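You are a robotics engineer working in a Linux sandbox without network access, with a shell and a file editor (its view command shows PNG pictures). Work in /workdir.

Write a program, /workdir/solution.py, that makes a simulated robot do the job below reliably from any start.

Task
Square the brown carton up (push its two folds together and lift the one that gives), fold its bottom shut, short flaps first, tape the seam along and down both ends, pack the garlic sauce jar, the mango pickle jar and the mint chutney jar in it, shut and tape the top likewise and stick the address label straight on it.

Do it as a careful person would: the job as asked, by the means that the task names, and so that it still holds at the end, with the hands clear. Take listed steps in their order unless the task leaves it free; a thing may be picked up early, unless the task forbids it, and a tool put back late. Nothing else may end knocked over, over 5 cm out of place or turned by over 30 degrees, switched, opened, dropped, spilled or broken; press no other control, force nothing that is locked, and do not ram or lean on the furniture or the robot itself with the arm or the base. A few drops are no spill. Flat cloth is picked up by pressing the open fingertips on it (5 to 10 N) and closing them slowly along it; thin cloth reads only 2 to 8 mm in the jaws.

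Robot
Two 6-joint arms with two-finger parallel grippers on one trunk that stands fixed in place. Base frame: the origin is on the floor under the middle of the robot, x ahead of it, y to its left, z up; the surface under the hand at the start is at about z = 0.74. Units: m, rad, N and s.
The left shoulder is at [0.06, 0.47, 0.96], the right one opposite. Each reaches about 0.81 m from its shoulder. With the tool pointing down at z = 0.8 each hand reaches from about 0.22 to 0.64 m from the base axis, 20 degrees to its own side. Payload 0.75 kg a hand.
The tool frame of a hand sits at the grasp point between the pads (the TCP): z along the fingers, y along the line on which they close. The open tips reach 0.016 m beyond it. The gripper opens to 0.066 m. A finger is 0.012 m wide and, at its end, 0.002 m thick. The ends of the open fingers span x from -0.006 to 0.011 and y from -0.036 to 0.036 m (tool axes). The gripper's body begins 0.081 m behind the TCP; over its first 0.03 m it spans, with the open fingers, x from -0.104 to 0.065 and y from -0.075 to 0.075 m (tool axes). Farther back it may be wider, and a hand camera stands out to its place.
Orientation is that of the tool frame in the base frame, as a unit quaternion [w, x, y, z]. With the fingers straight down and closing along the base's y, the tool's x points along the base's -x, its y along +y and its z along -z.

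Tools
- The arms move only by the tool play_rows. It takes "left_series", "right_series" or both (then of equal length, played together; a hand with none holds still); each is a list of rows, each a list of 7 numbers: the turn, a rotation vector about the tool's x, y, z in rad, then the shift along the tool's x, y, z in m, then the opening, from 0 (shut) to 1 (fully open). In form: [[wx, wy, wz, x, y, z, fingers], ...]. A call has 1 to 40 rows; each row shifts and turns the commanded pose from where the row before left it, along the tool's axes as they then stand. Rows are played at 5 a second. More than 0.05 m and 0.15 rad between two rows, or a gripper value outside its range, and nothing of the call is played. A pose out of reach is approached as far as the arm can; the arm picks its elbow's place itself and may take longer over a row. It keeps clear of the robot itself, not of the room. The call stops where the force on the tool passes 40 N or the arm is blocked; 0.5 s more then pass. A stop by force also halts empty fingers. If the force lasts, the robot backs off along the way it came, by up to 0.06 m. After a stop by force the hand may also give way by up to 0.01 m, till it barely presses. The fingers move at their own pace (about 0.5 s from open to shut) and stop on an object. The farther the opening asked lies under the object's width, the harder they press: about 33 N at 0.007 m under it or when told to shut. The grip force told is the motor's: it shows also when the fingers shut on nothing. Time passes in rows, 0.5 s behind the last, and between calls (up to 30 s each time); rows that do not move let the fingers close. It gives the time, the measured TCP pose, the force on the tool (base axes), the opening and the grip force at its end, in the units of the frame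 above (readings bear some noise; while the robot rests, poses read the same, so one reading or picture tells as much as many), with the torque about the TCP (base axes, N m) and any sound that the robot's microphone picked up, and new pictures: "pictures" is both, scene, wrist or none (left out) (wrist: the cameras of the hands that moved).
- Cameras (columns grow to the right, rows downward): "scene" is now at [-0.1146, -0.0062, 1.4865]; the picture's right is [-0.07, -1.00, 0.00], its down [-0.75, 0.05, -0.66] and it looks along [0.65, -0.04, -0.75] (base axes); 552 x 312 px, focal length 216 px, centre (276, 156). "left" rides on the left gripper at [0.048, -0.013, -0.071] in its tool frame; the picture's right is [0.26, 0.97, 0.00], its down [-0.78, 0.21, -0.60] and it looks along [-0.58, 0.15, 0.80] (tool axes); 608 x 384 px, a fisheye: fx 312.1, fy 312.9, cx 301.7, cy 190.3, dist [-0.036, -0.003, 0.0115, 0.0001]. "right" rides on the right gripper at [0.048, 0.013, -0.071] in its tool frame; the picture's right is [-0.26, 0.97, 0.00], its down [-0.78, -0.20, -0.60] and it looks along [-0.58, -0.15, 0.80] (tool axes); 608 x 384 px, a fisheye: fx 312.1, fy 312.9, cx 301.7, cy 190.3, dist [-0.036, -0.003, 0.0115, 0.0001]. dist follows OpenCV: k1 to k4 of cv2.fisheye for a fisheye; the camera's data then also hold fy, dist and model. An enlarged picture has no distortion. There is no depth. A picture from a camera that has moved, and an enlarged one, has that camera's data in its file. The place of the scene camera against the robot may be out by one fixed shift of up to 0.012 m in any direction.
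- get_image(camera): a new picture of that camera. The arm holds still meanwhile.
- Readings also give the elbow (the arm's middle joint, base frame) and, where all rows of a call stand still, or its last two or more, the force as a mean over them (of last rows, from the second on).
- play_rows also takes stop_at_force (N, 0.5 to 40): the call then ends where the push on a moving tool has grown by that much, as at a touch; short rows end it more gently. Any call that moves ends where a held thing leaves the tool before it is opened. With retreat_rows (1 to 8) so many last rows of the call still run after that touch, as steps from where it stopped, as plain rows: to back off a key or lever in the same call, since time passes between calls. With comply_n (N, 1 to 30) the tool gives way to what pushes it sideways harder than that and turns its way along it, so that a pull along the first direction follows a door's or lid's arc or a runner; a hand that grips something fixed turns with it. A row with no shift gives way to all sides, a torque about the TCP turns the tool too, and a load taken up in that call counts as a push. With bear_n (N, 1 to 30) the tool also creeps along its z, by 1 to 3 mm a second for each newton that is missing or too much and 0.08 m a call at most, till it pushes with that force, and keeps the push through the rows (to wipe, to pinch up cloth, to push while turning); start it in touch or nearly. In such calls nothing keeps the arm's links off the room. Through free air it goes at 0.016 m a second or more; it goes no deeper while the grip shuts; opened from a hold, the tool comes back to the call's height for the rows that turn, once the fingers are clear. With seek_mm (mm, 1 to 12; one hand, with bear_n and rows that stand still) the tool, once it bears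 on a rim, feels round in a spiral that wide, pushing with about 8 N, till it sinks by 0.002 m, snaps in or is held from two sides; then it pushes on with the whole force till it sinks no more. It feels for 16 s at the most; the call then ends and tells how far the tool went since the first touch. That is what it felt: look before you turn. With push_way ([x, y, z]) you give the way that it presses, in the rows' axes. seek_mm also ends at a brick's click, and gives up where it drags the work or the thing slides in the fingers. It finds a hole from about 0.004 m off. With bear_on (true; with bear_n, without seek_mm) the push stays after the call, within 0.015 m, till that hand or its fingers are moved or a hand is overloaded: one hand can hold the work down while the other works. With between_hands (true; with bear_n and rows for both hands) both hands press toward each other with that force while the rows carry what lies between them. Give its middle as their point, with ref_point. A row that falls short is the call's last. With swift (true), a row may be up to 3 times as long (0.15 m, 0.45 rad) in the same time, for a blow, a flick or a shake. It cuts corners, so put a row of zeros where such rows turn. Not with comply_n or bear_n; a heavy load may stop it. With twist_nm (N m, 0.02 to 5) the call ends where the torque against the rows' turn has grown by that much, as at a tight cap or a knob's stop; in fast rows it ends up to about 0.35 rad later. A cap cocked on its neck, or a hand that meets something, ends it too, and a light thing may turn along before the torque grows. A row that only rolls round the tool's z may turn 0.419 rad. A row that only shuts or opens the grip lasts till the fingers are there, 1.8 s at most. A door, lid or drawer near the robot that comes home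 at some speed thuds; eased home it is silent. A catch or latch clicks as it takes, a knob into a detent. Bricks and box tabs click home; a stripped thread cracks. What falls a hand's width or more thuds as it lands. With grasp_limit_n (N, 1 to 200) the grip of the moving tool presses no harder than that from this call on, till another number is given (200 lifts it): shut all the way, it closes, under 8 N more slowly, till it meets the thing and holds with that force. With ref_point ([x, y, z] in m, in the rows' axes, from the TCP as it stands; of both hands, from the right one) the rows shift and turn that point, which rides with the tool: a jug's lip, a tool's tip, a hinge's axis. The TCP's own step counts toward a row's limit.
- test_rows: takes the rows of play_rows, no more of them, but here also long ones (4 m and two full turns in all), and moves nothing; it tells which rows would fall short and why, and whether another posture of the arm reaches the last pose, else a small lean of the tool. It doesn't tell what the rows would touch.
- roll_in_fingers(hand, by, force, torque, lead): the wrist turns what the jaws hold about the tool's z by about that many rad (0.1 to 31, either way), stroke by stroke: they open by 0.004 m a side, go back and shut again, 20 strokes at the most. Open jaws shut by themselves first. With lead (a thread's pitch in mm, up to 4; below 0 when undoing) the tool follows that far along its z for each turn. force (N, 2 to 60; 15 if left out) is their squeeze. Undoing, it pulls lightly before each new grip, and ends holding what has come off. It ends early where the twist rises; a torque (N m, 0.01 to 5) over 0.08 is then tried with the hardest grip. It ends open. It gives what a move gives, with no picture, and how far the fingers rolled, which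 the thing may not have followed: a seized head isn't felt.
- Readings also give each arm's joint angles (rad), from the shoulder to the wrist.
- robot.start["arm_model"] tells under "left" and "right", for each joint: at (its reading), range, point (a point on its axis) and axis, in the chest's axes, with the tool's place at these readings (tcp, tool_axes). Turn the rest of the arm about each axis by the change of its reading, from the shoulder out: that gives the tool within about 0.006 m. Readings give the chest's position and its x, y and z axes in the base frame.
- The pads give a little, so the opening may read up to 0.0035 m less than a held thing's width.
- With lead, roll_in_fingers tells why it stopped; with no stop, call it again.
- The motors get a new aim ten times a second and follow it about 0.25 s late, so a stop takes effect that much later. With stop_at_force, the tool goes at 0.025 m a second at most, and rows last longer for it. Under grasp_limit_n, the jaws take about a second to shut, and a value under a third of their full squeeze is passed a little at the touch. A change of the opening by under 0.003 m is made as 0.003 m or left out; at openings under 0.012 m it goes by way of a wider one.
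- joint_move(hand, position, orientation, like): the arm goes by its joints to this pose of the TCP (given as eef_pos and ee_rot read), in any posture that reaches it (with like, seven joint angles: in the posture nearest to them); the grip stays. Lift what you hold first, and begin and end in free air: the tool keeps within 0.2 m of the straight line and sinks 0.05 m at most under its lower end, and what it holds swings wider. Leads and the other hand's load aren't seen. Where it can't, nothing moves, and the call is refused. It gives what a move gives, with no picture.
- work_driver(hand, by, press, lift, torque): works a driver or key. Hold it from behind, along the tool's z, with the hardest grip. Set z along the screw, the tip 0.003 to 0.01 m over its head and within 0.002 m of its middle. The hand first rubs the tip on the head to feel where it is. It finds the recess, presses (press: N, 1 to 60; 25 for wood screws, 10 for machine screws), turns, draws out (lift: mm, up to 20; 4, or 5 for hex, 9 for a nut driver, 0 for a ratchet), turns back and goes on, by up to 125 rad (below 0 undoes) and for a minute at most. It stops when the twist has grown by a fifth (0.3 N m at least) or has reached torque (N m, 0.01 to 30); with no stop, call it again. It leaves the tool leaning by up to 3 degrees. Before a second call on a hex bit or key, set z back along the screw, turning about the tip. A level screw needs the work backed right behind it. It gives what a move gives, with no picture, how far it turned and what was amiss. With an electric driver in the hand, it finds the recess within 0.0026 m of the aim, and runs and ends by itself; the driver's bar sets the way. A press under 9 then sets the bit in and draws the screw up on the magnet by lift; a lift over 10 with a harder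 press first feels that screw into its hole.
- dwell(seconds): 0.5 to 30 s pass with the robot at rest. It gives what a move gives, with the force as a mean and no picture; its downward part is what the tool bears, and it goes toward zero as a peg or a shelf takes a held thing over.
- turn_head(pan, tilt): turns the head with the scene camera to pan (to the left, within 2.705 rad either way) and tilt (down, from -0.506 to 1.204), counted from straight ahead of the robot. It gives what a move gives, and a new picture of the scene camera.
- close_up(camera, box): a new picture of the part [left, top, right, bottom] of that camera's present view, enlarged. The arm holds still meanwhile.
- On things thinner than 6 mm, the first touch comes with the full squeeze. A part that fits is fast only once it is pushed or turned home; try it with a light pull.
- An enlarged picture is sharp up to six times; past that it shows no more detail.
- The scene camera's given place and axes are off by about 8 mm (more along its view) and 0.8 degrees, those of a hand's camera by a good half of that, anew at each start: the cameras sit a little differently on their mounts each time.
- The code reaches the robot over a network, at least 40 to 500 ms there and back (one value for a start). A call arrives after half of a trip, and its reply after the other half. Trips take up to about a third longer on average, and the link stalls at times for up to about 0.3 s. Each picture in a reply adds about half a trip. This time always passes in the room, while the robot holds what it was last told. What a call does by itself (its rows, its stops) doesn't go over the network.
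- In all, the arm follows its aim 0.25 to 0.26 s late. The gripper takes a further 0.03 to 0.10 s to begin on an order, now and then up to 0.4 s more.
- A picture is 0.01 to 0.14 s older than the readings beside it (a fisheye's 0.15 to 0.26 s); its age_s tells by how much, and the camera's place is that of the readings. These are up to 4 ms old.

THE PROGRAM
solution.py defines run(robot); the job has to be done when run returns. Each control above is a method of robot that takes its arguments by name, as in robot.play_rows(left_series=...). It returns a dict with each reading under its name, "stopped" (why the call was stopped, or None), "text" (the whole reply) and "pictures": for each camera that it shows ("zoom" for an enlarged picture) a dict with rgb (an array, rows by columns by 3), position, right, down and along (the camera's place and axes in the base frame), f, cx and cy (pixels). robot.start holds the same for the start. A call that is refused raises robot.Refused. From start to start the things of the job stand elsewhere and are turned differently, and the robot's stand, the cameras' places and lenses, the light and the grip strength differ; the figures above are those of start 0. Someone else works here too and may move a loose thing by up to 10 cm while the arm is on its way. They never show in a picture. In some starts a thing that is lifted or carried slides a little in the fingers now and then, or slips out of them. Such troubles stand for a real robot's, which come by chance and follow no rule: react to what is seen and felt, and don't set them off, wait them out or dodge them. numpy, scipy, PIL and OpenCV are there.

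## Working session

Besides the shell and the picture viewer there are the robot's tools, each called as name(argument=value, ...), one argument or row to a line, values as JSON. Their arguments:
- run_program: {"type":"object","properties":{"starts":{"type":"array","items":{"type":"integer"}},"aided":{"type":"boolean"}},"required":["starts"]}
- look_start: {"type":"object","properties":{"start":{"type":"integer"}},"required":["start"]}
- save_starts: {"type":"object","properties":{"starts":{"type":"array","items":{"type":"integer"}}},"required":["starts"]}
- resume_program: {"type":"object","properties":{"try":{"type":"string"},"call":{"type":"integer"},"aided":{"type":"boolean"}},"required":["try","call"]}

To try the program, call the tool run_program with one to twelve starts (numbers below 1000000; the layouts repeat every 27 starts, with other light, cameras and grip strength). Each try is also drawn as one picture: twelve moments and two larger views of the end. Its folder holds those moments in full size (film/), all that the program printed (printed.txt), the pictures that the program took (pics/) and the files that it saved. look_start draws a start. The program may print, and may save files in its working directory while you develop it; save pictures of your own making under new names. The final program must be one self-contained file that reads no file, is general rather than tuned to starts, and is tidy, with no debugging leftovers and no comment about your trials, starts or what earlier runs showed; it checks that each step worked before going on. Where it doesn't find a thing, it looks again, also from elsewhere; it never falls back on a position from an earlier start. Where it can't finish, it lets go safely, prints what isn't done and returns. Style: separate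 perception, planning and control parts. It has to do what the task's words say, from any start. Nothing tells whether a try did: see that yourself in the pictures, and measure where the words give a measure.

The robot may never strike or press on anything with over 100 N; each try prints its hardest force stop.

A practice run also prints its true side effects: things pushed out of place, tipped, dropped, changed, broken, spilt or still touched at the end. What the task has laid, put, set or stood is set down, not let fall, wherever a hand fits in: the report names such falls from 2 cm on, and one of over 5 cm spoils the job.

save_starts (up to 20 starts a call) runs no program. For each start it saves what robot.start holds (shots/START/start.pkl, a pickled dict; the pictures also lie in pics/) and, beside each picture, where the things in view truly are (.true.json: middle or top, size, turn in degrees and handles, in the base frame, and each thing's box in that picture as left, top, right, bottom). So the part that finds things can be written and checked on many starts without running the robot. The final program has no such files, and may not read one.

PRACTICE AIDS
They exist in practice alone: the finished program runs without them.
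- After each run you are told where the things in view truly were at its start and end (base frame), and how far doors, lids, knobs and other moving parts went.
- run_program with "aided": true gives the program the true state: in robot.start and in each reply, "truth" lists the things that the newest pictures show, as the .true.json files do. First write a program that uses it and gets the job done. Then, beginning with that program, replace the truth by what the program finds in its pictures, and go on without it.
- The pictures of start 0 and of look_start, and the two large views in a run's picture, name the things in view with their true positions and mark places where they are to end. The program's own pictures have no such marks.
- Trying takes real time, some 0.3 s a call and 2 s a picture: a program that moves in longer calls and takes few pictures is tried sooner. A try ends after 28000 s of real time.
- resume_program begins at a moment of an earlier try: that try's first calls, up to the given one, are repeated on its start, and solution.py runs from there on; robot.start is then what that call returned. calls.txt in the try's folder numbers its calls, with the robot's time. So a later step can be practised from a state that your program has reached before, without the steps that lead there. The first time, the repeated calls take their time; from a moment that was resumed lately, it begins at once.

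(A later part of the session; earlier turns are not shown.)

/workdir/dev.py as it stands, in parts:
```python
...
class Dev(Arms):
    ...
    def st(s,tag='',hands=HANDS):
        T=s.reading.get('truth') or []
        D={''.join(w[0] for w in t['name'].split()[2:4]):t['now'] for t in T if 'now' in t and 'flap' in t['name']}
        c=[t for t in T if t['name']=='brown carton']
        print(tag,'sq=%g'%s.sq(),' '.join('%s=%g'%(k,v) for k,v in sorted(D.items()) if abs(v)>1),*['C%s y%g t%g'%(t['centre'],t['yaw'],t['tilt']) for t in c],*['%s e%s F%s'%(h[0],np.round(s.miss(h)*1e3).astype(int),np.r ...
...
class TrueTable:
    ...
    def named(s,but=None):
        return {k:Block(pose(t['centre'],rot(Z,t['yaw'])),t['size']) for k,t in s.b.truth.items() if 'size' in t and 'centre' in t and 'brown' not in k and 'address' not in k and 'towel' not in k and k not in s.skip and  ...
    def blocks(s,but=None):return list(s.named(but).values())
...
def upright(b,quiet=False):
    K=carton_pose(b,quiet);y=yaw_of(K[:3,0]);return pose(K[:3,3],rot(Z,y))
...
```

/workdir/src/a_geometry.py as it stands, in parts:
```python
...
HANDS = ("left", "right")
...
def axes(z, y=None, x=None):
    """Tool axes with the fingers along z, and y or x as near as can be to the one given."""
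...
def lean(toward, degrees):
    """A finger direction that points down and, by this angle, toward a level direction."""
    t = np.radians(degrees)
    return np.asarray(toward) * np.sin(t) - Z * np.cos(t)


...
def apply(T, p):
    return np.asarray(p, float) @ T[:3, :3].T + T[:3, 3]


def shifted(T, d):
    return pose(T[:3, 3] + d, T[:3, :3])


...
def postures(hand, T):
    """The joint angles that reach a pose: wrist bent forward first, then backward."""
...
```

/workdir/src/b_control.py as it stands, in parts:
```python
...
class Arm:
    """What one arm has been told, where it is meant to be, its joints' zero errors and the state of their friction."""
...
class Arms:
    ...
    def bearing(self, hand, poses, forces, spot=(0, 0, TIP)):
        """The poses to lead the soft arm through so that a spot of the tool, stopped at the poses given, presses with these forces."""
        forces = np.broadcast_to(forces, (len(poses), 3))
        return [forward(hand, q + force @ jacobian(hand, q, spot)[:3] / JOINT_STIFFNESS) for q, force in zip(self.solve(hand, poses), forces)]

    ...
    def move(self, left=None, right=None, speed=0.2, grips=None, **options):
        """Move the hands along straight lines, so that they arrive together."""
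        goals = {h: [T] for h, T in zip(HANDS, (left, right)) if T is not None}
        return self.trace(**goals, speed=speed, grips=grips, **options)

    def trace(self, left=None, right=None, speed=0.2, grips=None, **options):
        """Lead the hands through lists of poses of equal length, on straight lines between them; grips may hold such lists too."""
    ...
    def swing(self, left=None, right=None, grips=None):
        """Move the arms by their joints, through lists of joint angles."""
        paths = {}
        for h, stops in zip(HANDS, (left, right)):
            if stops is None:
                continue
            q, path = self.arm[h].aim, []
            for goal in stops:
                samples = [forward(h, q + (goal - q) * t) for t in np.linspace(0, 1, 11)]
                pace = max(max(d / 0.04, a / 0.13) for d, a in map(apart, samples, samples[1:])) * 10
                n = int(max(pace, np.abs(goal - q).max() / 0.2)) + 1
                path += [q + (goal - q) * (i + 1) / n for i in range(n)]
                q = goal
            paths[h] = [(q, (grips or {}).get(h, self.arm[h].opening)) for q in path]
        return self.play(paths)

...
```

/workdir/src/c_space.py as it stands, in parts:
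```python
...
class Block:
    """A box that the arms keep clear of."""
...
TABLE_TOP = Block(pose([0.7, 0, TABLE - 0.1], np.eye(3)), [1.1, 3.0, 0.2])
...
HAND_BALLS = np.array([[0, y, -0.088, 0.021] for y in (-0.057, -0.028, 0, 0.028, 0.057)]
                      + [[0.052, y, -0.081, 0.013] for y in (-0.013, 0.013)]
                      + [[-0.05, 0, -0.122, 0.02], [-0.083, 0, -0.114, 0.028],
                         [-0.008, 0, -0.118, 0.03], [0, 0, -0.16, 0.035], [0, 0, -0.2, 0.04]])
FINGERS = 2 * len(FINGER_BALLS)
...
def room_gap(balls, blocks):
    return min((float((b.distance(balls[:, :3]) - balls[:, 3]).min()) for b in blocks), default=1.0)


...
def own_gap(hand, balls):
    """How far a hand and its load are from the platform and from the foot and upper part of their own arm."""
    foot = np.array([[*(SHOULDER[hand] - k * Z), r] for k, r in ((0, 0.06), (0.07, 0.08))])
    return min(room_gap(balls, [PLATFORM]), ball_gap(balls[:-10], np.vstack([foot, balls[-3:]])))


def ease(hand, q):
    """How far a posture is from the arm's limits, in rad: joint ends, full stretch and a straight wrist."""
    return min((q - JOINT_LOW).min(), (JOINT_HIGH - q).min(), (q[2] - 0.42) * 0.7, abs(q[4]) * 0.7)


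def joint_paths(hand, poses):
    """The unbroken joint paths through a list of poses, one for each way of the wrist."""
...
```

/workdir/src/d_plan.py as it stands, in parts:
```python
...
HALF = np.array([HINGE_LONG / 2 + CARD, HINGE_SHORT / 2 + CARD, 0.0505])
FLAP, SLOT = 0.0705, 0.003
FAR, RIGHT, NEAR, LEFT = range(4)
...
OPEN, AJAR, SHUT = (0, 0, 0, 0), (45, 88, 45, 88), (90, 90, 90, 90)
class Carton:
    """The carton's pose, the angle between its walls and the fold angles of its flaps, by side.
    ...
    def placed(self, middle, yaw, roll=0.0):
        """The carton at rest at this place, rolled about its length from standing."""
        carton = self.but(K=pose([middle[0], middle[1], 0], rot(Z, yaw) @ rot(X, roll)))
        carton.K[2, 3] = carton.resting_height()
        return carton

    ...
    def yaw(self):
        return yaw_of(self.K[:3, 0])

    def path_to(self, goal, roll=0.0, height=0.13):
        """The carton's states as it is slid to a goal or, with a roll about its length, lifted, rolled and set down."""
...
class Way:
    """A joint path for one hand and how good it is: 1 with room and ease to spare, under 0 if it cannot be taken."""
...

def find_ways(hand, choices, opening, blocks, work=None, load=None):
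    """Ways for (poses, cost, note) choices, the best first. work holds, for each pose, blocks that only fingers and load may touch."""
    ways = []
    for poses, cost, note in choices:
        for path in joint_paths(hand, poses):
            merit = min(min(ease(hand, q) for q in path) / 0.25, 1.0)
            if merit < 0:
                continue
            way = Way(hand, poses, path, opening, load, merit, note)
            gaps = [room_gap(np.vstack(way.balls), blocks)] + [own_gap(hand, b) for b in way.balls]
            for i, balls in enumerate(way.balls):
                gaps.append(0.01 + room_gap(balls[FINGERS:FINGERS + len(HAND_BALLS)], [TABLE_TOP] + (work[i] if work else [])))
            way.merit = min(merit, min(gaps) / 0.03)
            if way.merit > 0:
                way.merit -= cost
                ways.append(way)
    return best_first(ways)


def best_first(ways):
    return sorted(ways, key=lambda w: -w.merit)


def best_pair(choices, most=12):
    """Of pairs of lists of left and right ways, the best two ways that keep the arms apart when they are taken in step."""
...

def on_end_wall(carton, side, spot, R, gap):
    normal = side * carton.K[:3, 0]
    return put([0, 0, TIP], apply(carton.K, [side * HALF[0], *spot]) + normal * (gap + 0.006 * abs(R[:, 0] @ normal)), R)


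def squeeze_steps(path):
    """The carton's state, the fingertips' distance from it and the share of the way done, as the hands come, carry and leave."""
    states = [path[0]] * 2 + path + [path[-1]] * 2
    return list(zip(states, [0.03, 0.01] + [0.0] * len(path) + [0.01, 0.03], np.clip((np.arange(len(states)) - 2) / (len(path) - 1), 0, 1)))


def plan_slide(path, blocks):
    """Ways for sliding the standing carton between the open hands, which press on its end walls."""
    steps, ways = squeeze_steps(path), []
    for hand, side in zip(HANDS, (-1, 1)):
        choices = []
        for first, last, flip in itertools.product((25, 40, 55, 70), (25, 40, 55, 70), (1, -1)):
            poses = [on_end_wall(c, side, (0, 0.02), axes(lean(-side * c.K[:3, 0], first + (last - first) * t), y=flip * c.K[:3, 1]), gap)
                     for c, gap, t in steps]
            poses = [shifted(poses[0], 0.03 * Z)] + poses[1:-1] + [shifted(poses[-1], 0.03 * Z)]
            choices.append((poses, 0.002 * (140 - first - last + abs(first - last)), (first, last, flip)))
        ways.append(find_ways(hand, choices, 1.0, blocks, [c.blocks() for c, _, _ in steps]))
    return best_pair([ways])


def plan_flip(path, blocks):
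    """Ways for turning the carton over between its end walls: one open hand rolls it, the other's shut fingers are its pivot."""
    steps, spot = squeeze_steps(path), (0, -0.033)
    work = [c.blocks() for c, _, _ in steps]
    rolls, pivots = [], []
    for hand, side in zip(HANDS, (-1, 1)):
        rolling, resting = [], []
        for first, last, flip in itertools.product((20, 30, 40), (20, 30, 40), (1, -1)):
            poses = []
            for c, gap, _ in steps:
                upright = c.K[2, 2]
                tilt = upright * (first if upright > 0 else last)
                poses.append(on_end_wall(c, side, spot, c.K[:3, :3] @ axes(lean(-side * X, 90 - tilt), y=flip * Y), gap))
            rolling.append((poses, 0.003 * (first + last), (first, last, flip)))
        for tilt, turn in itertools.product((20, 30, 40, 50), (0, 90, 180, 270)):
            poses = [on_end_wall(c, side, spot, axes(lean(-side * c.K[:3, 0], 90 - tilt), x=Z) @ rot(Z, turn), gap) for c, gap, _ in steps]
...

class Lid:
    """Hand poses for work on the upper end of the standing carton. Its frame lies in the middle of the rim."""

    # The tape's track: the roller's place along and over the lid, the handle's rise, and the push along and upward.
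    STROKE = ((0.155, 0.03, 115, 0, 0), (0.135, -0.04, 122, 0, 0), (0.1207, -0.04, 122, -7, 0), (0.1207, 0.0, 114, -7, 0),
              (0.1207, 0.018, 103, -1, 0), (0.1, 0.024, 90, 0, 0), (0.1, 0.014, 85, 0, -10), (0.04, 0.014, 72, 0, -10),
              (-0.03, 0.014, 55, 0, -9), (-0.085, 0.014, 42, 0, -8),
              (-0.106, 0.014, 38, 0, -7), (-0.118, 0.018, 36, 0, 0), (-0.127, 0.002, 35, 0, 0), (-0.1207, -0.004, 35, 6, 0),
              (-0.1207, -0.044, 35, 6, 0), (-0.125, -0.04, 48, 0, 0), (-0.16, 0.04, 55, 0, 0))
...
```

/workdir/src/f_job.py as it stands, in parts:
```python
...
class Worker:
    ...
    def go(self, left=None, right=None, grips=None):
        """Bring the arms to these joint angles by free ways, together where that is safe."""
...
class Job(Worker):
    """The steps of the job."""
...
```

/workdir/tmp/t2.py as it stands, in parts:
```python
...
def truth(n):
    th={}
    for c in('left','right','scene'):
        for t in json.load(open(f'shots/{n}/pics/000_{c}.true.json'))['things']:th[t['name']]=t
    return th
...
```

View /workdir/tmp/m.png

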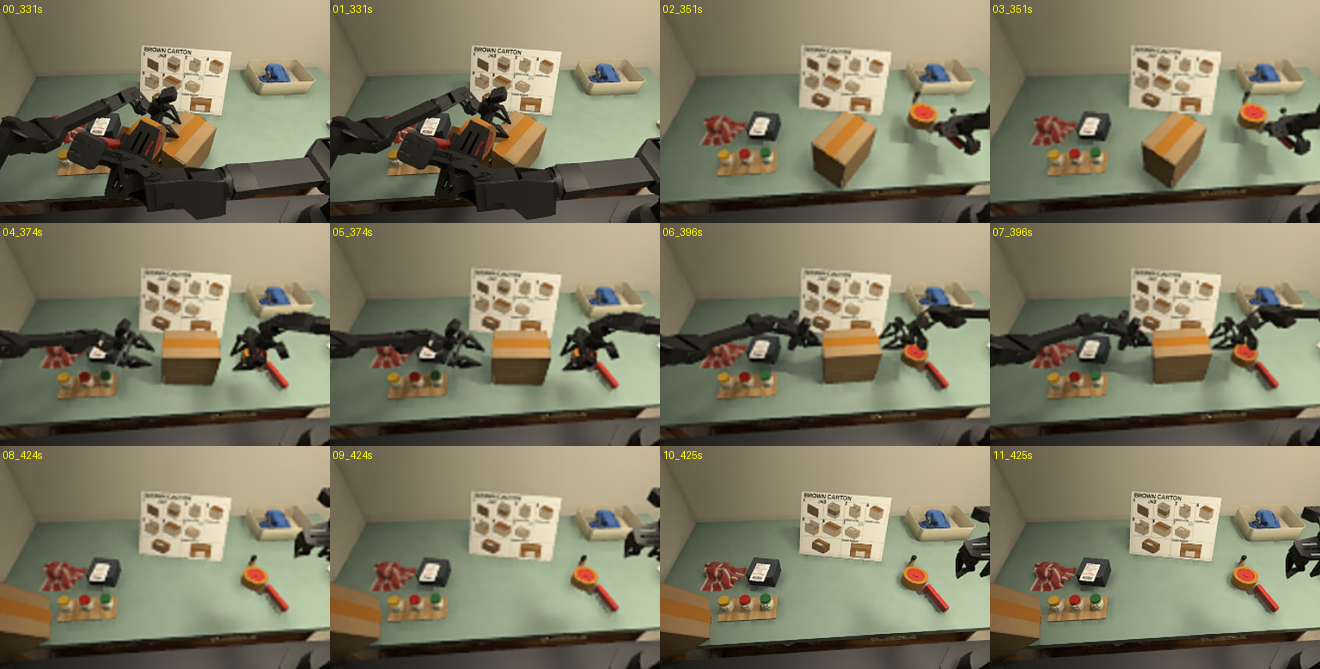

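```bash
cd /workdir
python3 - <<'E'
p='/workdir/src/b_control.py';s=open(p).read()
s=s.replace('''            q, path = self.arm[h].aim, []
            for goal in stops:''','''            q, path = self.arm[h].aim, []
            self.arm[h].trim = np.zeros(6)
            for goal in stops:''')
open(p,'w').write(s)
E
cat > solution.py <<'E'
import sys
sys.path.insert(0,'/workdir')
from dev import *
def run(robot):
    b=Dev(robot,'/workdir/runs/069_start0/slid.pkl');tab=TrueTable(b,b.mem['carton']);j=Job(b,tab);tab.skip=('folded white t-shirt', 'folded orange t-shirt')
    first=True
    for tl,tr,gl,gr in((10,10,1,1),(20,20,1,1),(30,30,1,1),(15,15,0,1),(25,15,0,1),(35,15,0,1)):
        c=tab.carton;P={}
        for h,side,t in zip(HANDS,(-1,1),(tl,tr)):
            R=axes(lean(-side*c.K[:3,0],90-t),x=-Z);P[h]=[on_end_wall(c,side,(0,-0.005),R,g) for g in(0.025,0.008,0)]
        if first:j.go(**{h:max(postures(h,P[h][0]),key=lambda q:ease(h,q)) for h in HANDS},grips={'left':gl,'right':gr});first=False
        else:b.move(**{h:P[h][0] for h in HANDS},grips={'left':gl,'right':gr},speed=0.1)
        b.move(**{h:P[h][1] for h in HANDS},speed=0.05);b.st(('near',tl,tr,gl,gr))
        f={'left':10*c.K[:3,0],'right':-10*c.K[:3,0]}
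        at=lambda z,k=1:{h:b.bearing(h,[shifted(P[h][2],z*Z)],k*f[h])[0] for h in HANDS}
        b.move(**at(0),speed=0.04);b.st('  sq')
        b.move(**at(0.025),speed=0.04);b.st('  up')
        b.move(**at(0.0),speed=0.04);b.trace(**{h:P[h][1::-1] for h in HANDS},speed=0.05)
        if not tab.fake:tab.carton=c.placed(upright(b,True)[:3,3],b.truth['brown carton']['yaw'])
E
python3 fake.py 0 runs/069_start0/slid.pkl | cut -c1-150 | tail -4
```

```text
('near', 35, 15, 0, 1) sq=87.6 bb=90.3 fb=90.2 lb=89.9 rb=89.9 C[0.399, -0.141, 0.861] y-94 t90 l e[0 0 0] F[0 0 0] r e[-1  0 -1] F[0 0 0]
  sq sq=87.6 bb=90.3 fb=90.2 lb=89.9 rb=89.9 C[0.399, -0.141, 0.861] y-94 t90 l e[0 0 0] F[0 0 0] r e[0 0 0] F[0 0 0]
  up sq=87.6 bb=90.3 fb=90.2 lb=89.9 rb=89.9 C[0.399, -0.141, 0.861] y-94 t90 l e[0 0 0] F[0 0 0] r e[0 0 0] F[0 0 0]
dry run ok: t=53 calls=37
```

resume_program(
  try="069_start0",
  call=203,
  aided=true,
)

```text
start 0: the program ran to its end; ended at 434 s after 36 calls; force stops 0; side effects: none; picture: runs/070_start0/film.png
truly, at the start (base frame, m): brown carton middle [0.442, -0.068, 0.742], turned -69.0 degrees; garlic sauce jar middle [0.42, 0.348, 0.782], turned -90.0 degrees; brown carton inside top [0.401, -0.085, 0.813], turned -69.0 degrees; mango pickle jar middle [0.42, 0.268, 0.782], turned -90.0 degrees; mint chutney jar middle [0.42, 0.188, 0.782], turned -90.0 degrees; address label middle [0.56, 0.224, 0.815], turned -101.0 degrees; brown carton left bottom flap middle [0.353, -0.066, 0.748], turned to 0.0 degrees (shut 90.0, open 0.0); brown carton front bottom flap middle [0.362, -0.1, 0.742], turned to 0.0 degrees (shut 90.0, open 0.0); brown carton left wall middle [0.429, -0.036, 0.748], turned to 2.0 degrees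 (shut 90.0, open 0.0); brown carton left top flap middle [0.506, -0.006, 0.748], turned to 0.0 degrees (shut 90.0, open 0.0); brown carton front top flap middle [0.523, -0.037, 0.742], turned to 0.0 degrees (shut 90.0, open 0.0); brown carton back bottom flap middle [0.413, -0.23, 0.751], turned to 0.0 degrees (shut 90.0, open 0.0); brown carton back wall middle [0.493, -0.199, 0.751], turned to 178.0 degrees (shut 90.0, open 0.0); preserves board middle [0.42, 0.268, 0.744], turned -90.0 degrees; brown carton back top flap middle [0.574, -0.167, 0.751], turned to 0.0 degrees (shut 90.0, open 0.0); label feeder middle [0.592, 0.217, 0.777], turned -101.0 degrees
truly, at the end (base frame, m): brown carton middle [0.391, -0.164, 0.861], turned -84.0 degrees; garlic sauce jar middle [0.42, 0.348, 0.782], turned -90.0 degrees; brown carton inside top [0.462, -0.157, 0.906], turned -84.0 degrees; mango pickle jar middle [0.42, 0.268, 0.782], turned -90.0 degrees; mint chutney jar middle [0.42, 0.188, 0.782], turned -90.0 degrees; address label middle [0.56, 0.224, 0.815], turned -101.0 degrees; brown carton left wall middle [0.452, -0.053, 0.861], turned to 87.6 degrees (shut 90.0, open 0.0); brown carton right wall middle [0.473, -0.266, 0.861], turned to 87.6 degrees (shut 90.0, open 0.0); brown carton left bottom flap middle [0.454, -0.089, 0.908], turned to 89.8 degrees (shut 90.0, open 0.0); brown carton right top flap middle [0.473, -0.266, 0.779], turned to -0.0 degrees (shut 90.0, open 0.0); brown carton right bottom flap middle [0.471, -0.23, 0.908], turned to 89.8 degrees (shut 90.0, open 0.0); brown carton left top flap middle [0.452, -0.053, 0.779], turned to 0.0 degrees (shut 90.0, open 0.0); brown carton front bottom flap middle [0.426, -0.16, 0.912], turned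 to 90.1 degrees (shut 90.0, open 0.0); brown carton back bottom flap middle [0.499, -0.159, 0.912], turned to 90.0 degrees (shut 90.0, open 0.0); brown carton back wall middle [0.534, -0.155, 0.861], turned to 92.4 degrees (shut 90.0, open 0.0); brown carton back top flap middle [0.534, -0.155, 0.775], turned to 0.9 degrees (shut 90.0, open 0.0)
truly, parts that move: brown carton left bottom flap turns from 90 (shut) to 0 (open) degrees: 0 at the start, 0 to 90 on the way, 89.8 at the end; brown carton front bottom flap turns from 90 (shut) to 0 (open) degrees: 0 at the start, 0 to 90.2 on the way, 90.1 at the end; brown carton left wall turns from 90 (shut) to 0 (open) degrees: 2 at the start, 2 to 87.6 on the way, 87.6 at the end; brown carton left top flap turns from 90 (shut) to 0 (open) degrees: 0 at the start, 0 to 0 on the way, 0 at the end; brown carton front top flap turns from 90 (shut) to 0 (open) degrees: 0 at the start, 0 to 0.7 on the way, 0.2 at the end; brown carton back bottom flap turns from 90 (shut) to 0 (open) degrees: 0 at the start, 0 to 90.3 on the way, 90 at the end; brown carton back wall turns from 90 (shut) to 0 (open) degrees: 178 at the start, 92.4 to 178 on the way, 92.4 at the end; brown carton back top flap turns from 90 (shut) to 0 (open) degrees: 0 at the start, 0 to 0.9 on the way, 0.9 at the end
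('near', 10, 10, 1, 1) sq=87.6 bb=90.3 fb=90.2 lb=89.9 rb=89.9 C[0.399, -0.141, 0.861] y-94 t90 l e[ 0 -1  0] F[-15  11   7] r e[ 2 -1  0] F[-3  0  3]
  sq sq=87.6 bb=90.3 fb=90.2 lb=89.9 rb=89.9 C[0.401, -0.148, 0.862] y-93 t90 l e[ 6  4 -2] F[-18  20   7] r e[ 7 -8 -1] F[ 0 -8  2]
  up sq=87.6 bb=90.2 fb=90.2 lb=89.9 rb=89.9 C[0.399, -0.147, 0.886] y-93 t90 l e[ 4  5 -3] F[ 15  -4 -10] r e[ 4 -7  0] F[ 14  -7 -10]
('near', 20, 20, 1, 1) sq=87.6 bb=90.2 fb=90.2 lb=89.9 rb=89.9 C[0.398, -0.144, 0.861] y-94 t90 l e[ 0  2 -1] F[-16  12   5] r e[0 0 1] F[-4 -1 -2]
  sq sq=87.6 bb=90.2 fb=90.2 lb=89.9 rb=89.9 C[0.397, -0.149, 0.861] y-92 t90 l e[ 6  6 -1] F[-16  17   4] r e[ 4 -5  1] F[-11  -8   2]
  up sq=87.6 bb=90.2 fb=90.2 lb=89.9 rb=89.9 C[0.398, -0.148, 0.861] y-92 t90 l e[ 8  7 -1] F[18 -8 -8] r e[ 3 -4  0] F[10 -3 -9]
('near', 30, 30, 1, 1) sq=87.6 bb=90.2 fb=90.2 lb=89.8 rb=89.9 C[0.398, -0.148, 0.861] y-92 t90 l e[ 0 -1 -1] F[-15  13   4] r e[3 1 2] F[-1  0 -2]
  sq sq=87.6 bb=90.2 fb=90.2 lb=89.8 rb=89.8 C[0.397, -0.152, 0.861] y-90 t90 l e[ 4  5 -2] F[-16  18   4] r e[ 4 -5  1] F[-3 -7  0]
  up sq=87.6 bb=90.2 fb=90.2 lb=89.8 rb=89.8 C[0.397, -0.152, 0.861] y-90 t90 l e[ 5  6 -2] F[-4  8 -7] r e[ 2 -4  2] F[ 1 -4 -7]
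('near', 15, 15, 0, 1) sq=87.6 bb=90.1 fb=90.2 lb=89.8 rb=89.8 C[0.397, -0.153, 0.861] y-90 t90 l e[0 0 0] F[-14  11   7] r e[ 1  1 -1] F[10 -2 -3]
  sq sq=87.6 bb=90.1 fb=90.2 lb=89.8 rb=89.8 C[0.398, -0.155, 0.861] y-90 t90 l e[ 4  5 -1] F[-18  19   6] r e[ 1 -6 -3] F[ 9 -6 -6]
  up sq=87.6 bb=90.1 fb=90.2 lb=89.8 rb=89.8 C[0.4, -0.157, 0.886] y-89 t89 l e[ 6  4 -3] F[ 15  -4 -10] r e[ 4 -7  1] F[15 -6 -9]
('near', 25, 15, 0, 1) sq=87.6 bb=90.1 fb=90.1 lb=89.8 rb=89.8 C[0.398, -0.155, 0.861] y-89 t90 l e[-1  0 -1] F[-13  13   4] r e[ 0  1 -2] F[13 -2 -8]
  sq sq=87.6 bb=90.1 fb=90.1 lb=89.8 rb=89.8 C[0.394, -0.16, 0.861] y-86 t90 l e[ 7  6 -4] F[-16  18   4] r e[ 2 -5 -2] F[ 8 -8 -6]
  up sq=87.6 bb=90.1 fb=90.1 lb=89.8 rb=89.8 C[0.395, -0.161, 0.882] y-86 t89 l e[ 8  6 -4] F[ 5  5 -8] r e[ 2 -6  1] F[ 13  -7 -10]
('near', 35, 15, 0, 1) sq=87.6 bb=90.1 fb=90.1 lb=89.8 rb=89.8 C[0.395, -0.16, 0.861] y-87 t90 l e[-2 -1 -1] F[-12  13   3] r e[0 1 0] F[10 -1 -8]
  sq sq=87.6 bb=90.1 fb=90.1 lb=89.8 rb=89.8 C[0.391, -0.164, 0.862] y-84 t90 l e[ 4  5 -3] F[-15  19   4] r e[ 3 -5  0] F[ 6 -5 -8]
  up sq=87.6 bb=90.1 fb=90.1 lb=89.8 rb=89.8 C[0.39, -0.165, 0.879] y-84 t90 l e[ 6  5 -3] F[-5  9 -8] r e[ 2 -5  0] F[15 -5 -8]
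```

```bash
cd /workdir
python3 - <<'E'
p='/workdir/src/d_plan.py';s=open(p).read()
old=s[s.index("def on_end_wall("):s.index("class Lid:")]
new='''def on_end_wall(carton, side, spot, R, gap):
    normal = side * carton.K[:3, 0]
    return put([0, 0, TIP], apply(carton.K, [side * HALF[0], *spot]) + normal * (gap + 0.006 * abs(R[:, 0] @ normal)), R)


def squeeze_steps(path):
    """The carton's state and the fingertips' distance from it as the hands come, carry it and leave."""
    return list(zip([path[0]] * 2 + path + [path[-1]] * 2, [0.03, 0.01] + [0.0] * len(path) + [0.01, 0.03]))


def plan_roll(path, blocks):
    """Ways for rolling the carton between its end walls: open fingertips, square to one wall, turn it, and shut ones are its pivot."""
    steps, spot = squeeze_steps(path), (-0.028, 0.006)
    work = [c.blocks() for c, _ in steps]
    turners, pivots = [], []
    for hand, side in zip(HANDS, (-1, 1)):
        turning, resting = [], []
        for turn, tilt in itertools.product(range(0, 360, 45), (-8, 0, 8)):
            R = axes(-side * X, x=Z) @ rot(Z, turn) @ rot(Y, tilt)
            turning.append(([on_end_wall(c, side, spot, c.K[:3, :3] @ R, gap) for c, gap in steps], 0.02 * abs(tilt), (turn, tilt)))
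        for slant, aside, flip in itertools.product((35, 50, 65), (-25, 0, 25), (1, -1)):
            poses = [on_end_wall(c, side, spot, axes(lean(rot(Z, aside) @ c.K[:3, 0] * -side, slant), x=flip * Z), gap) for c, gap in steps]
            resting.append((poses, 0.008 * abs(aside) + 0.005 * abs(slant - 50), (slant, aside, flip)))
        turners.append(find_ways(hand, turning, 0.8, blocks, work))
        pivots.append(find_ways(hand, resting, 0.0, blocks, work))
    return best_pair([(turners[0], pivots[1]), (pivots[0], turners[1])])


def plan_pinch(path, flaps, asides, blocks):
    """Ways for moving the carton by one of these flaps, told by their panels, pinched so far from its middle."""
    states, ways = [path[0]] + path + [path[-1]], []
    panels = [c.panels() for c in states]
    for hand, flap in itertools.product(HANDS, flaps):
        choices = []
        for slant, flip, aside in itertools.product(range(-60, 61, 15), (1, -1), asides):
            R = axes(rot(Y, slant) @ -Z, y=flip * Y)
            G = put([0, 0, TIP], [-aside * np.sign(R[0, 2] + 1e-6), 0, FLAP / 2 - 0.026], R)
            back = shifted(G, 0.045 * Z + 0.02 * (Z - R[:, 2]) * (aside > 0))
            holds = [back] + [G] * len(path) + [back]
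            choices.append(([poses[flap] @ T for (poses, _), T in zip(panels, holds)], 0.003 * abs(slant) + aside, (flap, slant, flip, aside)))
        others = [[Block(T, 2 * h) for i, (T, h) in enumerate(zip(*p)) if i != flap] for p in panels]
        ways += find_ways(hand, choices, 0.45, blocks, [c.blocks() for c in states], tight=others)
    return best_first(ways)


'''
s=s.replace(old,new)
old=s[s.index("def find_ways("):s.index("def best_first(")]
new='''def find_ways(hand, choices, opening, blocks, work=None, load=None, tight=None):
    """Ways for (poses, cost, note) choices, the best first.

    For each pose, work holds blocks that only fingers and load may touch, and tight holds blocks that the fingers pass closely."""
    ways = []
    for poses, cost, note in choices:
        for path in joint_paths(hand, poses):
            merit = min(min(ease(hand, q) for q in path) / 0.25, 1.0)
            if merit < 0:
                continue
            way = Way(hand, poses, path, opening, load, merit, note)
            gaps = [room_gap(np.vstack(way.balls), blocks)] + [own_gap(hand, b) for b in way.balls]
            for i, balls in enumerate(way.balls):
                gaps.append(0.01 + room_gap(balls[FINGERS:FINGERS + len(HAND_BALLS)], [TABLE_TOP] + (work[i] if work else [])))
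                gaps.append(3 * room_gap(balls[:FINGERS], tight[i] if tight else []))
            way.merit = min(merit, min(gaps) / 0.03)
            if way.merit > 0:
                way.merit -= cost
                ways.append(way)
    return best_first(ways)


'''
s=s.replace(old,new)
open(p,'w').write(s)
E
cat > tmp/reach7.py <<'E'
import sys
sys.path.insert(0,'/workdir')
from dev import *
d=pickle.load(open('/workdir/runs/068_start0/taped.pkl','rb'))
class B: truth=d['truth'];robot=None
tab=TrueTable(B,None);blocks=tab.blocks();c=d['mem']['carton']
def pr(t,ways):print(t,[(w.hand,w.note,round(float(w.merit),2)) for w in ways[:4]],'%.1fs'%(time.time()-pr.t));pr.t=time.time()
pr.t=time.time()
for g in(((0.42,-0.1),-42),((0.42,-0.1),-60),((0.45,-0.1),-60),((0.42,-0.1),-80)):
    goal=c.placed(*g,-90)
    try:pr(('roll',g),plan_roll(c.path_to(goal,-90),blocks))
    except Trouble as e:print(g,e)
    for g2 in(((0.38,-0.06),-90),((0.38,-0.06),-130)):
        pr(('  up',g2),plan_pinch(goal.path_to(c.placed(*g2,180),-90),[4+NEAR],(0,0.03),blocks))
for lower in(OPEN,SHUT):
    a=Carton(None,lower,AJAR).placed((0.40,-0.07),-90)
    pr(('drag',lower),plan_pinch(a.path_to(a.placed((0.41,-0.11),-42)),[8+FAR,8+NEAR],(0,0.04,0.08),blocks))
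a=Carton(None,SHUT,OPEN).placed((0.38,-0.06),-130)
pr('drag open',plan_pinch(a.path_to(a.placed((0.40,-0.07),-90)),[8+FAR,8+NEAR],(0,0.04),blocks))
E
python3 tmp/reach7.py
```

```text
((0.42, -0.1), -42) the hands find no way round the carton
('  up', ((0.38, -0.06), -90)) [('right', (6, 30, 1, 0.03), 0.88), ('right', (6, 30, -1, 0.03), 0.88), ('right', (6, 30, 1, 0), 0.83), ('right', (6, 30, -1, 0), 0.83)] 0.5s
('  up', ((0.38, -0.06), -130)) [('right', (6, 60, 1, 0), 0.3), ('right', (6, 30, 1, 0.03), 0.27), ('right', (6, 30, -1, 0.03), 0.27), ('right', (6, 30, 1, 0), 0.26)] 0.1s
((0.42, -0.1), -60) the hands find no way round the carton
('  up', ((0.38, -0.06), -90)) [('right', (6, 45, 1, 0.03), 0.78), ('right', (6, 45, 1, 0), 0.68), ('right', (6, 45, -1, 0.03), 0.42), ('right', (6, 60, 1, 0), 0.32)] 0.4s
('  up', ((0.38, -0.06), -130)) [('right', (6, 60, 1, 0), 0.3), ('right', (6, 0, -1, 0), 0.18), ('right', (6, 45, 1, 0), 0.08), ('right', (6, 45, 1, 0.03), -0.02)] 0.1s
((0.45, -0.1), -60) the hands find no way round the carton
('  up', ((0.38, -0.06), -90)) [('right', (6, 45, 1, 0.03), 0.78), ('right', (6, 45, 1, 0), 0.68), ('right', (6, 45, -1, 0.03), 0.64), ('right', (6, 60, 1, 0), 0.32)] 0.4s
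('  up', ((0.38, -0.06), -130)) [('right', (6, 60, 1, 0), 0.3), ('right', (6, 0, -1, 0), 0.18), ('right', (6, 45, 1, 0), 0.08), ('right', (6, 45, 1, 0.03), 0.01)] 0.1s
((0.42, -0.1), -80) the hands find no way round the carton
('  up', ((0.38, -0.06), -90)) [('right', (6, 60, 1, 0), 0.32), ('left', (6, -45, 1, 0), -0.1)] 0.4s
('  up', ((0.38, -0.06), -130)) [('right', (6, 60, 1, 0), 0.17), ('right', (6, 30, -1, 0), 0.09)] 0.1s
('drag', (0, 0, 0, 0)) [('left', (8, -60, 1, 0.08), 0.74), ('right', (8, 60, 1, 0.08), 0.74), ('left', (10, 60, 1, 0.08), 0.41), ('left', (10, 60, -1, 0.08), 0.41)] 0.3s
('drag', (90, 90, 90, 90)) [('left', (8, -60, 1, 0.08), 0.74), ('left', (10, 60, -1, 0.08), 0.74), ('right', (8, 60, 1, 0.08), 0.74), ('right', (8, 60, -1, 0.08), 0.63)] 0.3s
drag open [('right', (10, 0, 1, 0), 1.0), ('right', (10, 0, 1, 0.04), 0.96), ('right', (8, 15, -1, 0), 0.95), ('right', (10, -15, 1, 0), 0.95)] 0.2s
```

```bash
cd /workdir; cat > tmp/dbg4.py <<'E'
import sys
sys.path.insert(0,'/workdir')
from dev import *
d=pickle.load(open('/workdir/runs/068_start0/taped.pkl','rb'))
class B: truth=d['truth'];robot=None
tab=TrueTable(B,None);blocks=tab.blocks();c0=d['mem']['carton'];names=list(tab.named())
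path=c0.path_to(c0.placed((0.42,-0.1),-42,-90),-90);steps=squeeze_steps(path);spot=(-0.028,0.006)
for hand,side in zip(HANDS,(-1,1)):
    ch=[]
    for turn in range(0,360,45):
        R = axes(-side * X, x=Z) @ rot(Z, turn)
        ch.append((('roll',turn),[on_end_wall(c,side,spot,c.K[:3,:3]@R,gap) for c,gap in steps]))
    for sl in(35,50):ch.append((('piv',sl),[on_end_wall(c,side,spot,axes(lean(-side*c.K[:3,0],sl),x=Z),gap) for c,gap in steps]))
    for n,poses in ch:
        ps=joint_paths(hand,poses)
        if not ps:print('  ',hand,n,'no path',[np.round(postures(hand,T)[0],1) if postures(hand,T) else None for T in (poses[0],poses[5],poses[-1])])
        for p in ps:
            p=np.array(p);w=Way(hand,poses,p,0.8*(n[0]=='roll'),None,0,0);A=np.vstack(w.balls)
            gp={k.split()[-2][:5]:round(room_gap(A,[b]),3) for k,b in zip(names,blocks)};gp['own']=round(min(own_gap(hand,b) for b in w.balls),3)
            print('  ',hand,n,'q4',p[:,4].min().round(2),p[:,4].max().round(2),'ease %.2f'%min(ease(hand,q) for q in p),{k:v for k,v in gp.items() if v<0.03})
E
python3 tmp/dbg4.py
```

```text
   left ('roll', 0) q4 1.09 1.32 ease 0.40 {'own': -0.038}
   left ('roll', 45) q4 1.09 1.32 ease 0.40 {'own': -0.038}
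   left ('roll', 90) q4 1.09 1.32 ease 0.40 {'own': -0.038}
   left ('roll', 135) q4 1.09 1.32 ease 0.34 {'own': -0.038}
   left ('roll', 135) q4 -1.32 -1.09 ease 0.40 {'own': -0.038}
   left ('roll', 180) q4 -1.32 -1.09 ease 0.40 {'own': -0.038}
   left ('roll', 225) q4 -1.32 -1.09 ease 0.40 {'own': -0.038}
   left ('roll', 270) q4 -1.32 -1.09 ease 0.40 {'own': -0.038}
   left ('roll', 315) q4 1.09 1.32 ease 0.40 {'own': -0.06}
   left ('roll', 315) q4 -1.32 -1.09 ease 0.34 {'own': -0.06}
   left ('piv', 35) q4 0.41 0.71 ease 0.29 {}
   left ('piv', 35) q4 -0.71 -0.41 ease 0.29 {}
   left ('piv', 50) q4 0.34 0.48 ease 0.24 {'own': 0.009}
   left ('piv', 50) q4 -0.48 -0.34 ease 0.24 {'own': 0.009}
   right ('roll', 0) no path [array([0.2, 1.4, 0.4, 1.4, 2.2, 1.2]), array([0.2, 1.2, 0.7, 1.4, 2.2, 1.6]), None]
   right ('roll', 45) no path [array([0.2, 1.4, 0.4, 1.4, 2.2, 2. ]), array([0.2, 1.2, 0.7, 1.4, 2.2, 2.4]), None]
   right ('roll', 90) no path [array([0.2, 1.4, 0.4, 1.4, 2.2, 2.8]), array([ 0.2,  1.2,  0.7,  1.4,  2.2, -3.1]), None]
   right ('roll', 135) no path [array([ 0.2,  1.4,  0.4,  1.4,  2.2, -2.7]), array([ 0.2,  1.2,  0.7,  1.4,  2.2, -2.3]), None]
   right ('roll', 180) no path [array([ 0.2,  1.4,  0.4,  1.4,  2.2, -1.9]), array([ 0.2,  1.2,  0.7,  1.4,  2.2, -1.5]), None]
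   right ('roll', 225) no path [array([ 0.2,  1.4,  0.4,  1.4,  2.2, -1.1]), array([ 0.2,  1.2,  0.7,  1.4,  2.2, -0.7]), None]
   right ('roll', 270) no path [array([ 0.2,  1.4,  0.4,  1.4,  2.2, -0.3]), array([0.2, 1.2, 0.7, 1.4, 2.2, 0.1]), None]
   right ('roll', 315) no path [array([0.2, 1.4, 0.4, 1.4, 2.2, 0.5]), array([0.2, 1.2, 0.7, 1.4, 2.2, 0.9]), None]
   right ('piv', 35) q4 1.57 1.82 ease 0.06 {'carto': 0.012}
   right ('piv', 50) no path [array([0.2, 0.9, 0.9, 0.7, 1.8, 0.9]), array([0.3, 0.9, 0.9, 0.7, 1.9, 1.1]), None]
```

```bash
cd /workdir; python3 - <<'E'
p='/workdir/src/d_plan.py';s=open(p).read()
old=s[s.index("        for slant, aside, flip in itertools.product((35, 50, 65)"):s.index("        turners.append(")]
new='''        for tilt, turn, flip in itertools.product((45, 60), (-60, -30, 0, 30, 60), (1, -1)):
            R = axes(rot(X, turn) @ lean(-side * X, 90 - tilt), x=flip * X)
            resting.append(([on_end_wall(c, side, spot, rot(Z, c.yaw()) @ R, gap) for c, gap in steps], 0.002 * (abs(turn) + tilt - 45), (tilt, turn, flip)))
'''
open(p,'w').write(s.replace(old,new))
E
cat > tmp/reach8.py <<'E'
import sys
sys.path.insert(0,'/workdir')
from dev import *
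from multiprocessing import Pool
d=pickle.load(open('/workdir/runs/068_start0/taped.pkl','rb'))
class B: truth=d['truth'];robot=None
tab=TrueTable(B,None);blocks=tab.blocks();c=d['mem']['carton']
def f(a):
    goal=c.placed(a[:2],a[2],-90)
    try:w=plan_roll(c.path_to(goal,-90),blocks)
    except Trouble:return '.'
    u=plan_pinch(goal.path_to(c.placed((0.38,-0.06),-90,180),-90),[4+NEAR],(0,0.03),blocks)
    return '%s %.2f %s %.2f up %.2f'%(w[0].note,w[0].merit,w[1].note,w[1].merit,u[0].merit if u else -1)
if __name__=='__main__':
  with Pool(2) as P:
    for yaw in(-55,-65,-75):
        for x in(0.38,0.42,0.46):
            print(yaw,x,' | '.join(P.map(f,[(x,y,yaw) for y in(-0.08,-0.13,-0.18)])))
E
time python3 tmp/reach8.py
```

```text
-55 0.38 . | . | .
-55 0.42 (180, 8) -0.00 (60, 0, 1) 0.97 up 0.78 | (180, 8) -0.00 (60, 0, 1) 0.97 up 0.78 | (180, 8) -0.00 (60, 0, 1) 0.97 up 0.78
-55 0.46 . | (180, 8) -0.00 (45, 30, 1) 0.94 up 0.78 | (180, 8) -0.00 (45, 30, 1) 0.94 up 0.88
-65 0.38 (180, 8) -0.06 (60, 0, 1) 0.97 up 0.32 | (180, 8) -0.00 (60, 0, 1) 0.97 up 0.32 | (180, 8) -0.00 (60, 0, 1) 0.97 up 0.32
-65 0.42 . | (180, 8) -0.05 (60, 0, 1) 0.97 up 0.65 | (180, 8) -0.00 (60, 0, 1) 0.97 up 0.65
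-65 0.46 . | (180, 8) -0.04 (60, 0, 1) 0.97 up 0.78 | (180, 8) -0.00 (60, 0, 1) 0.97 up 0.78
-75 0.38 . | (180, 8) -0.01 (60, 0, 1) 0.97 up 0.07 | (180, 8) -0.00 (60, 0, 1) 0.97 up 0.07
-75 0.42 . | . | (180, 8) -0.15 (60, 0, 1) 0.97 up 0.32
-75 0.46 . | . | .
real	0m7.539s
user	0m11.123s
sys	0m0.132s
```

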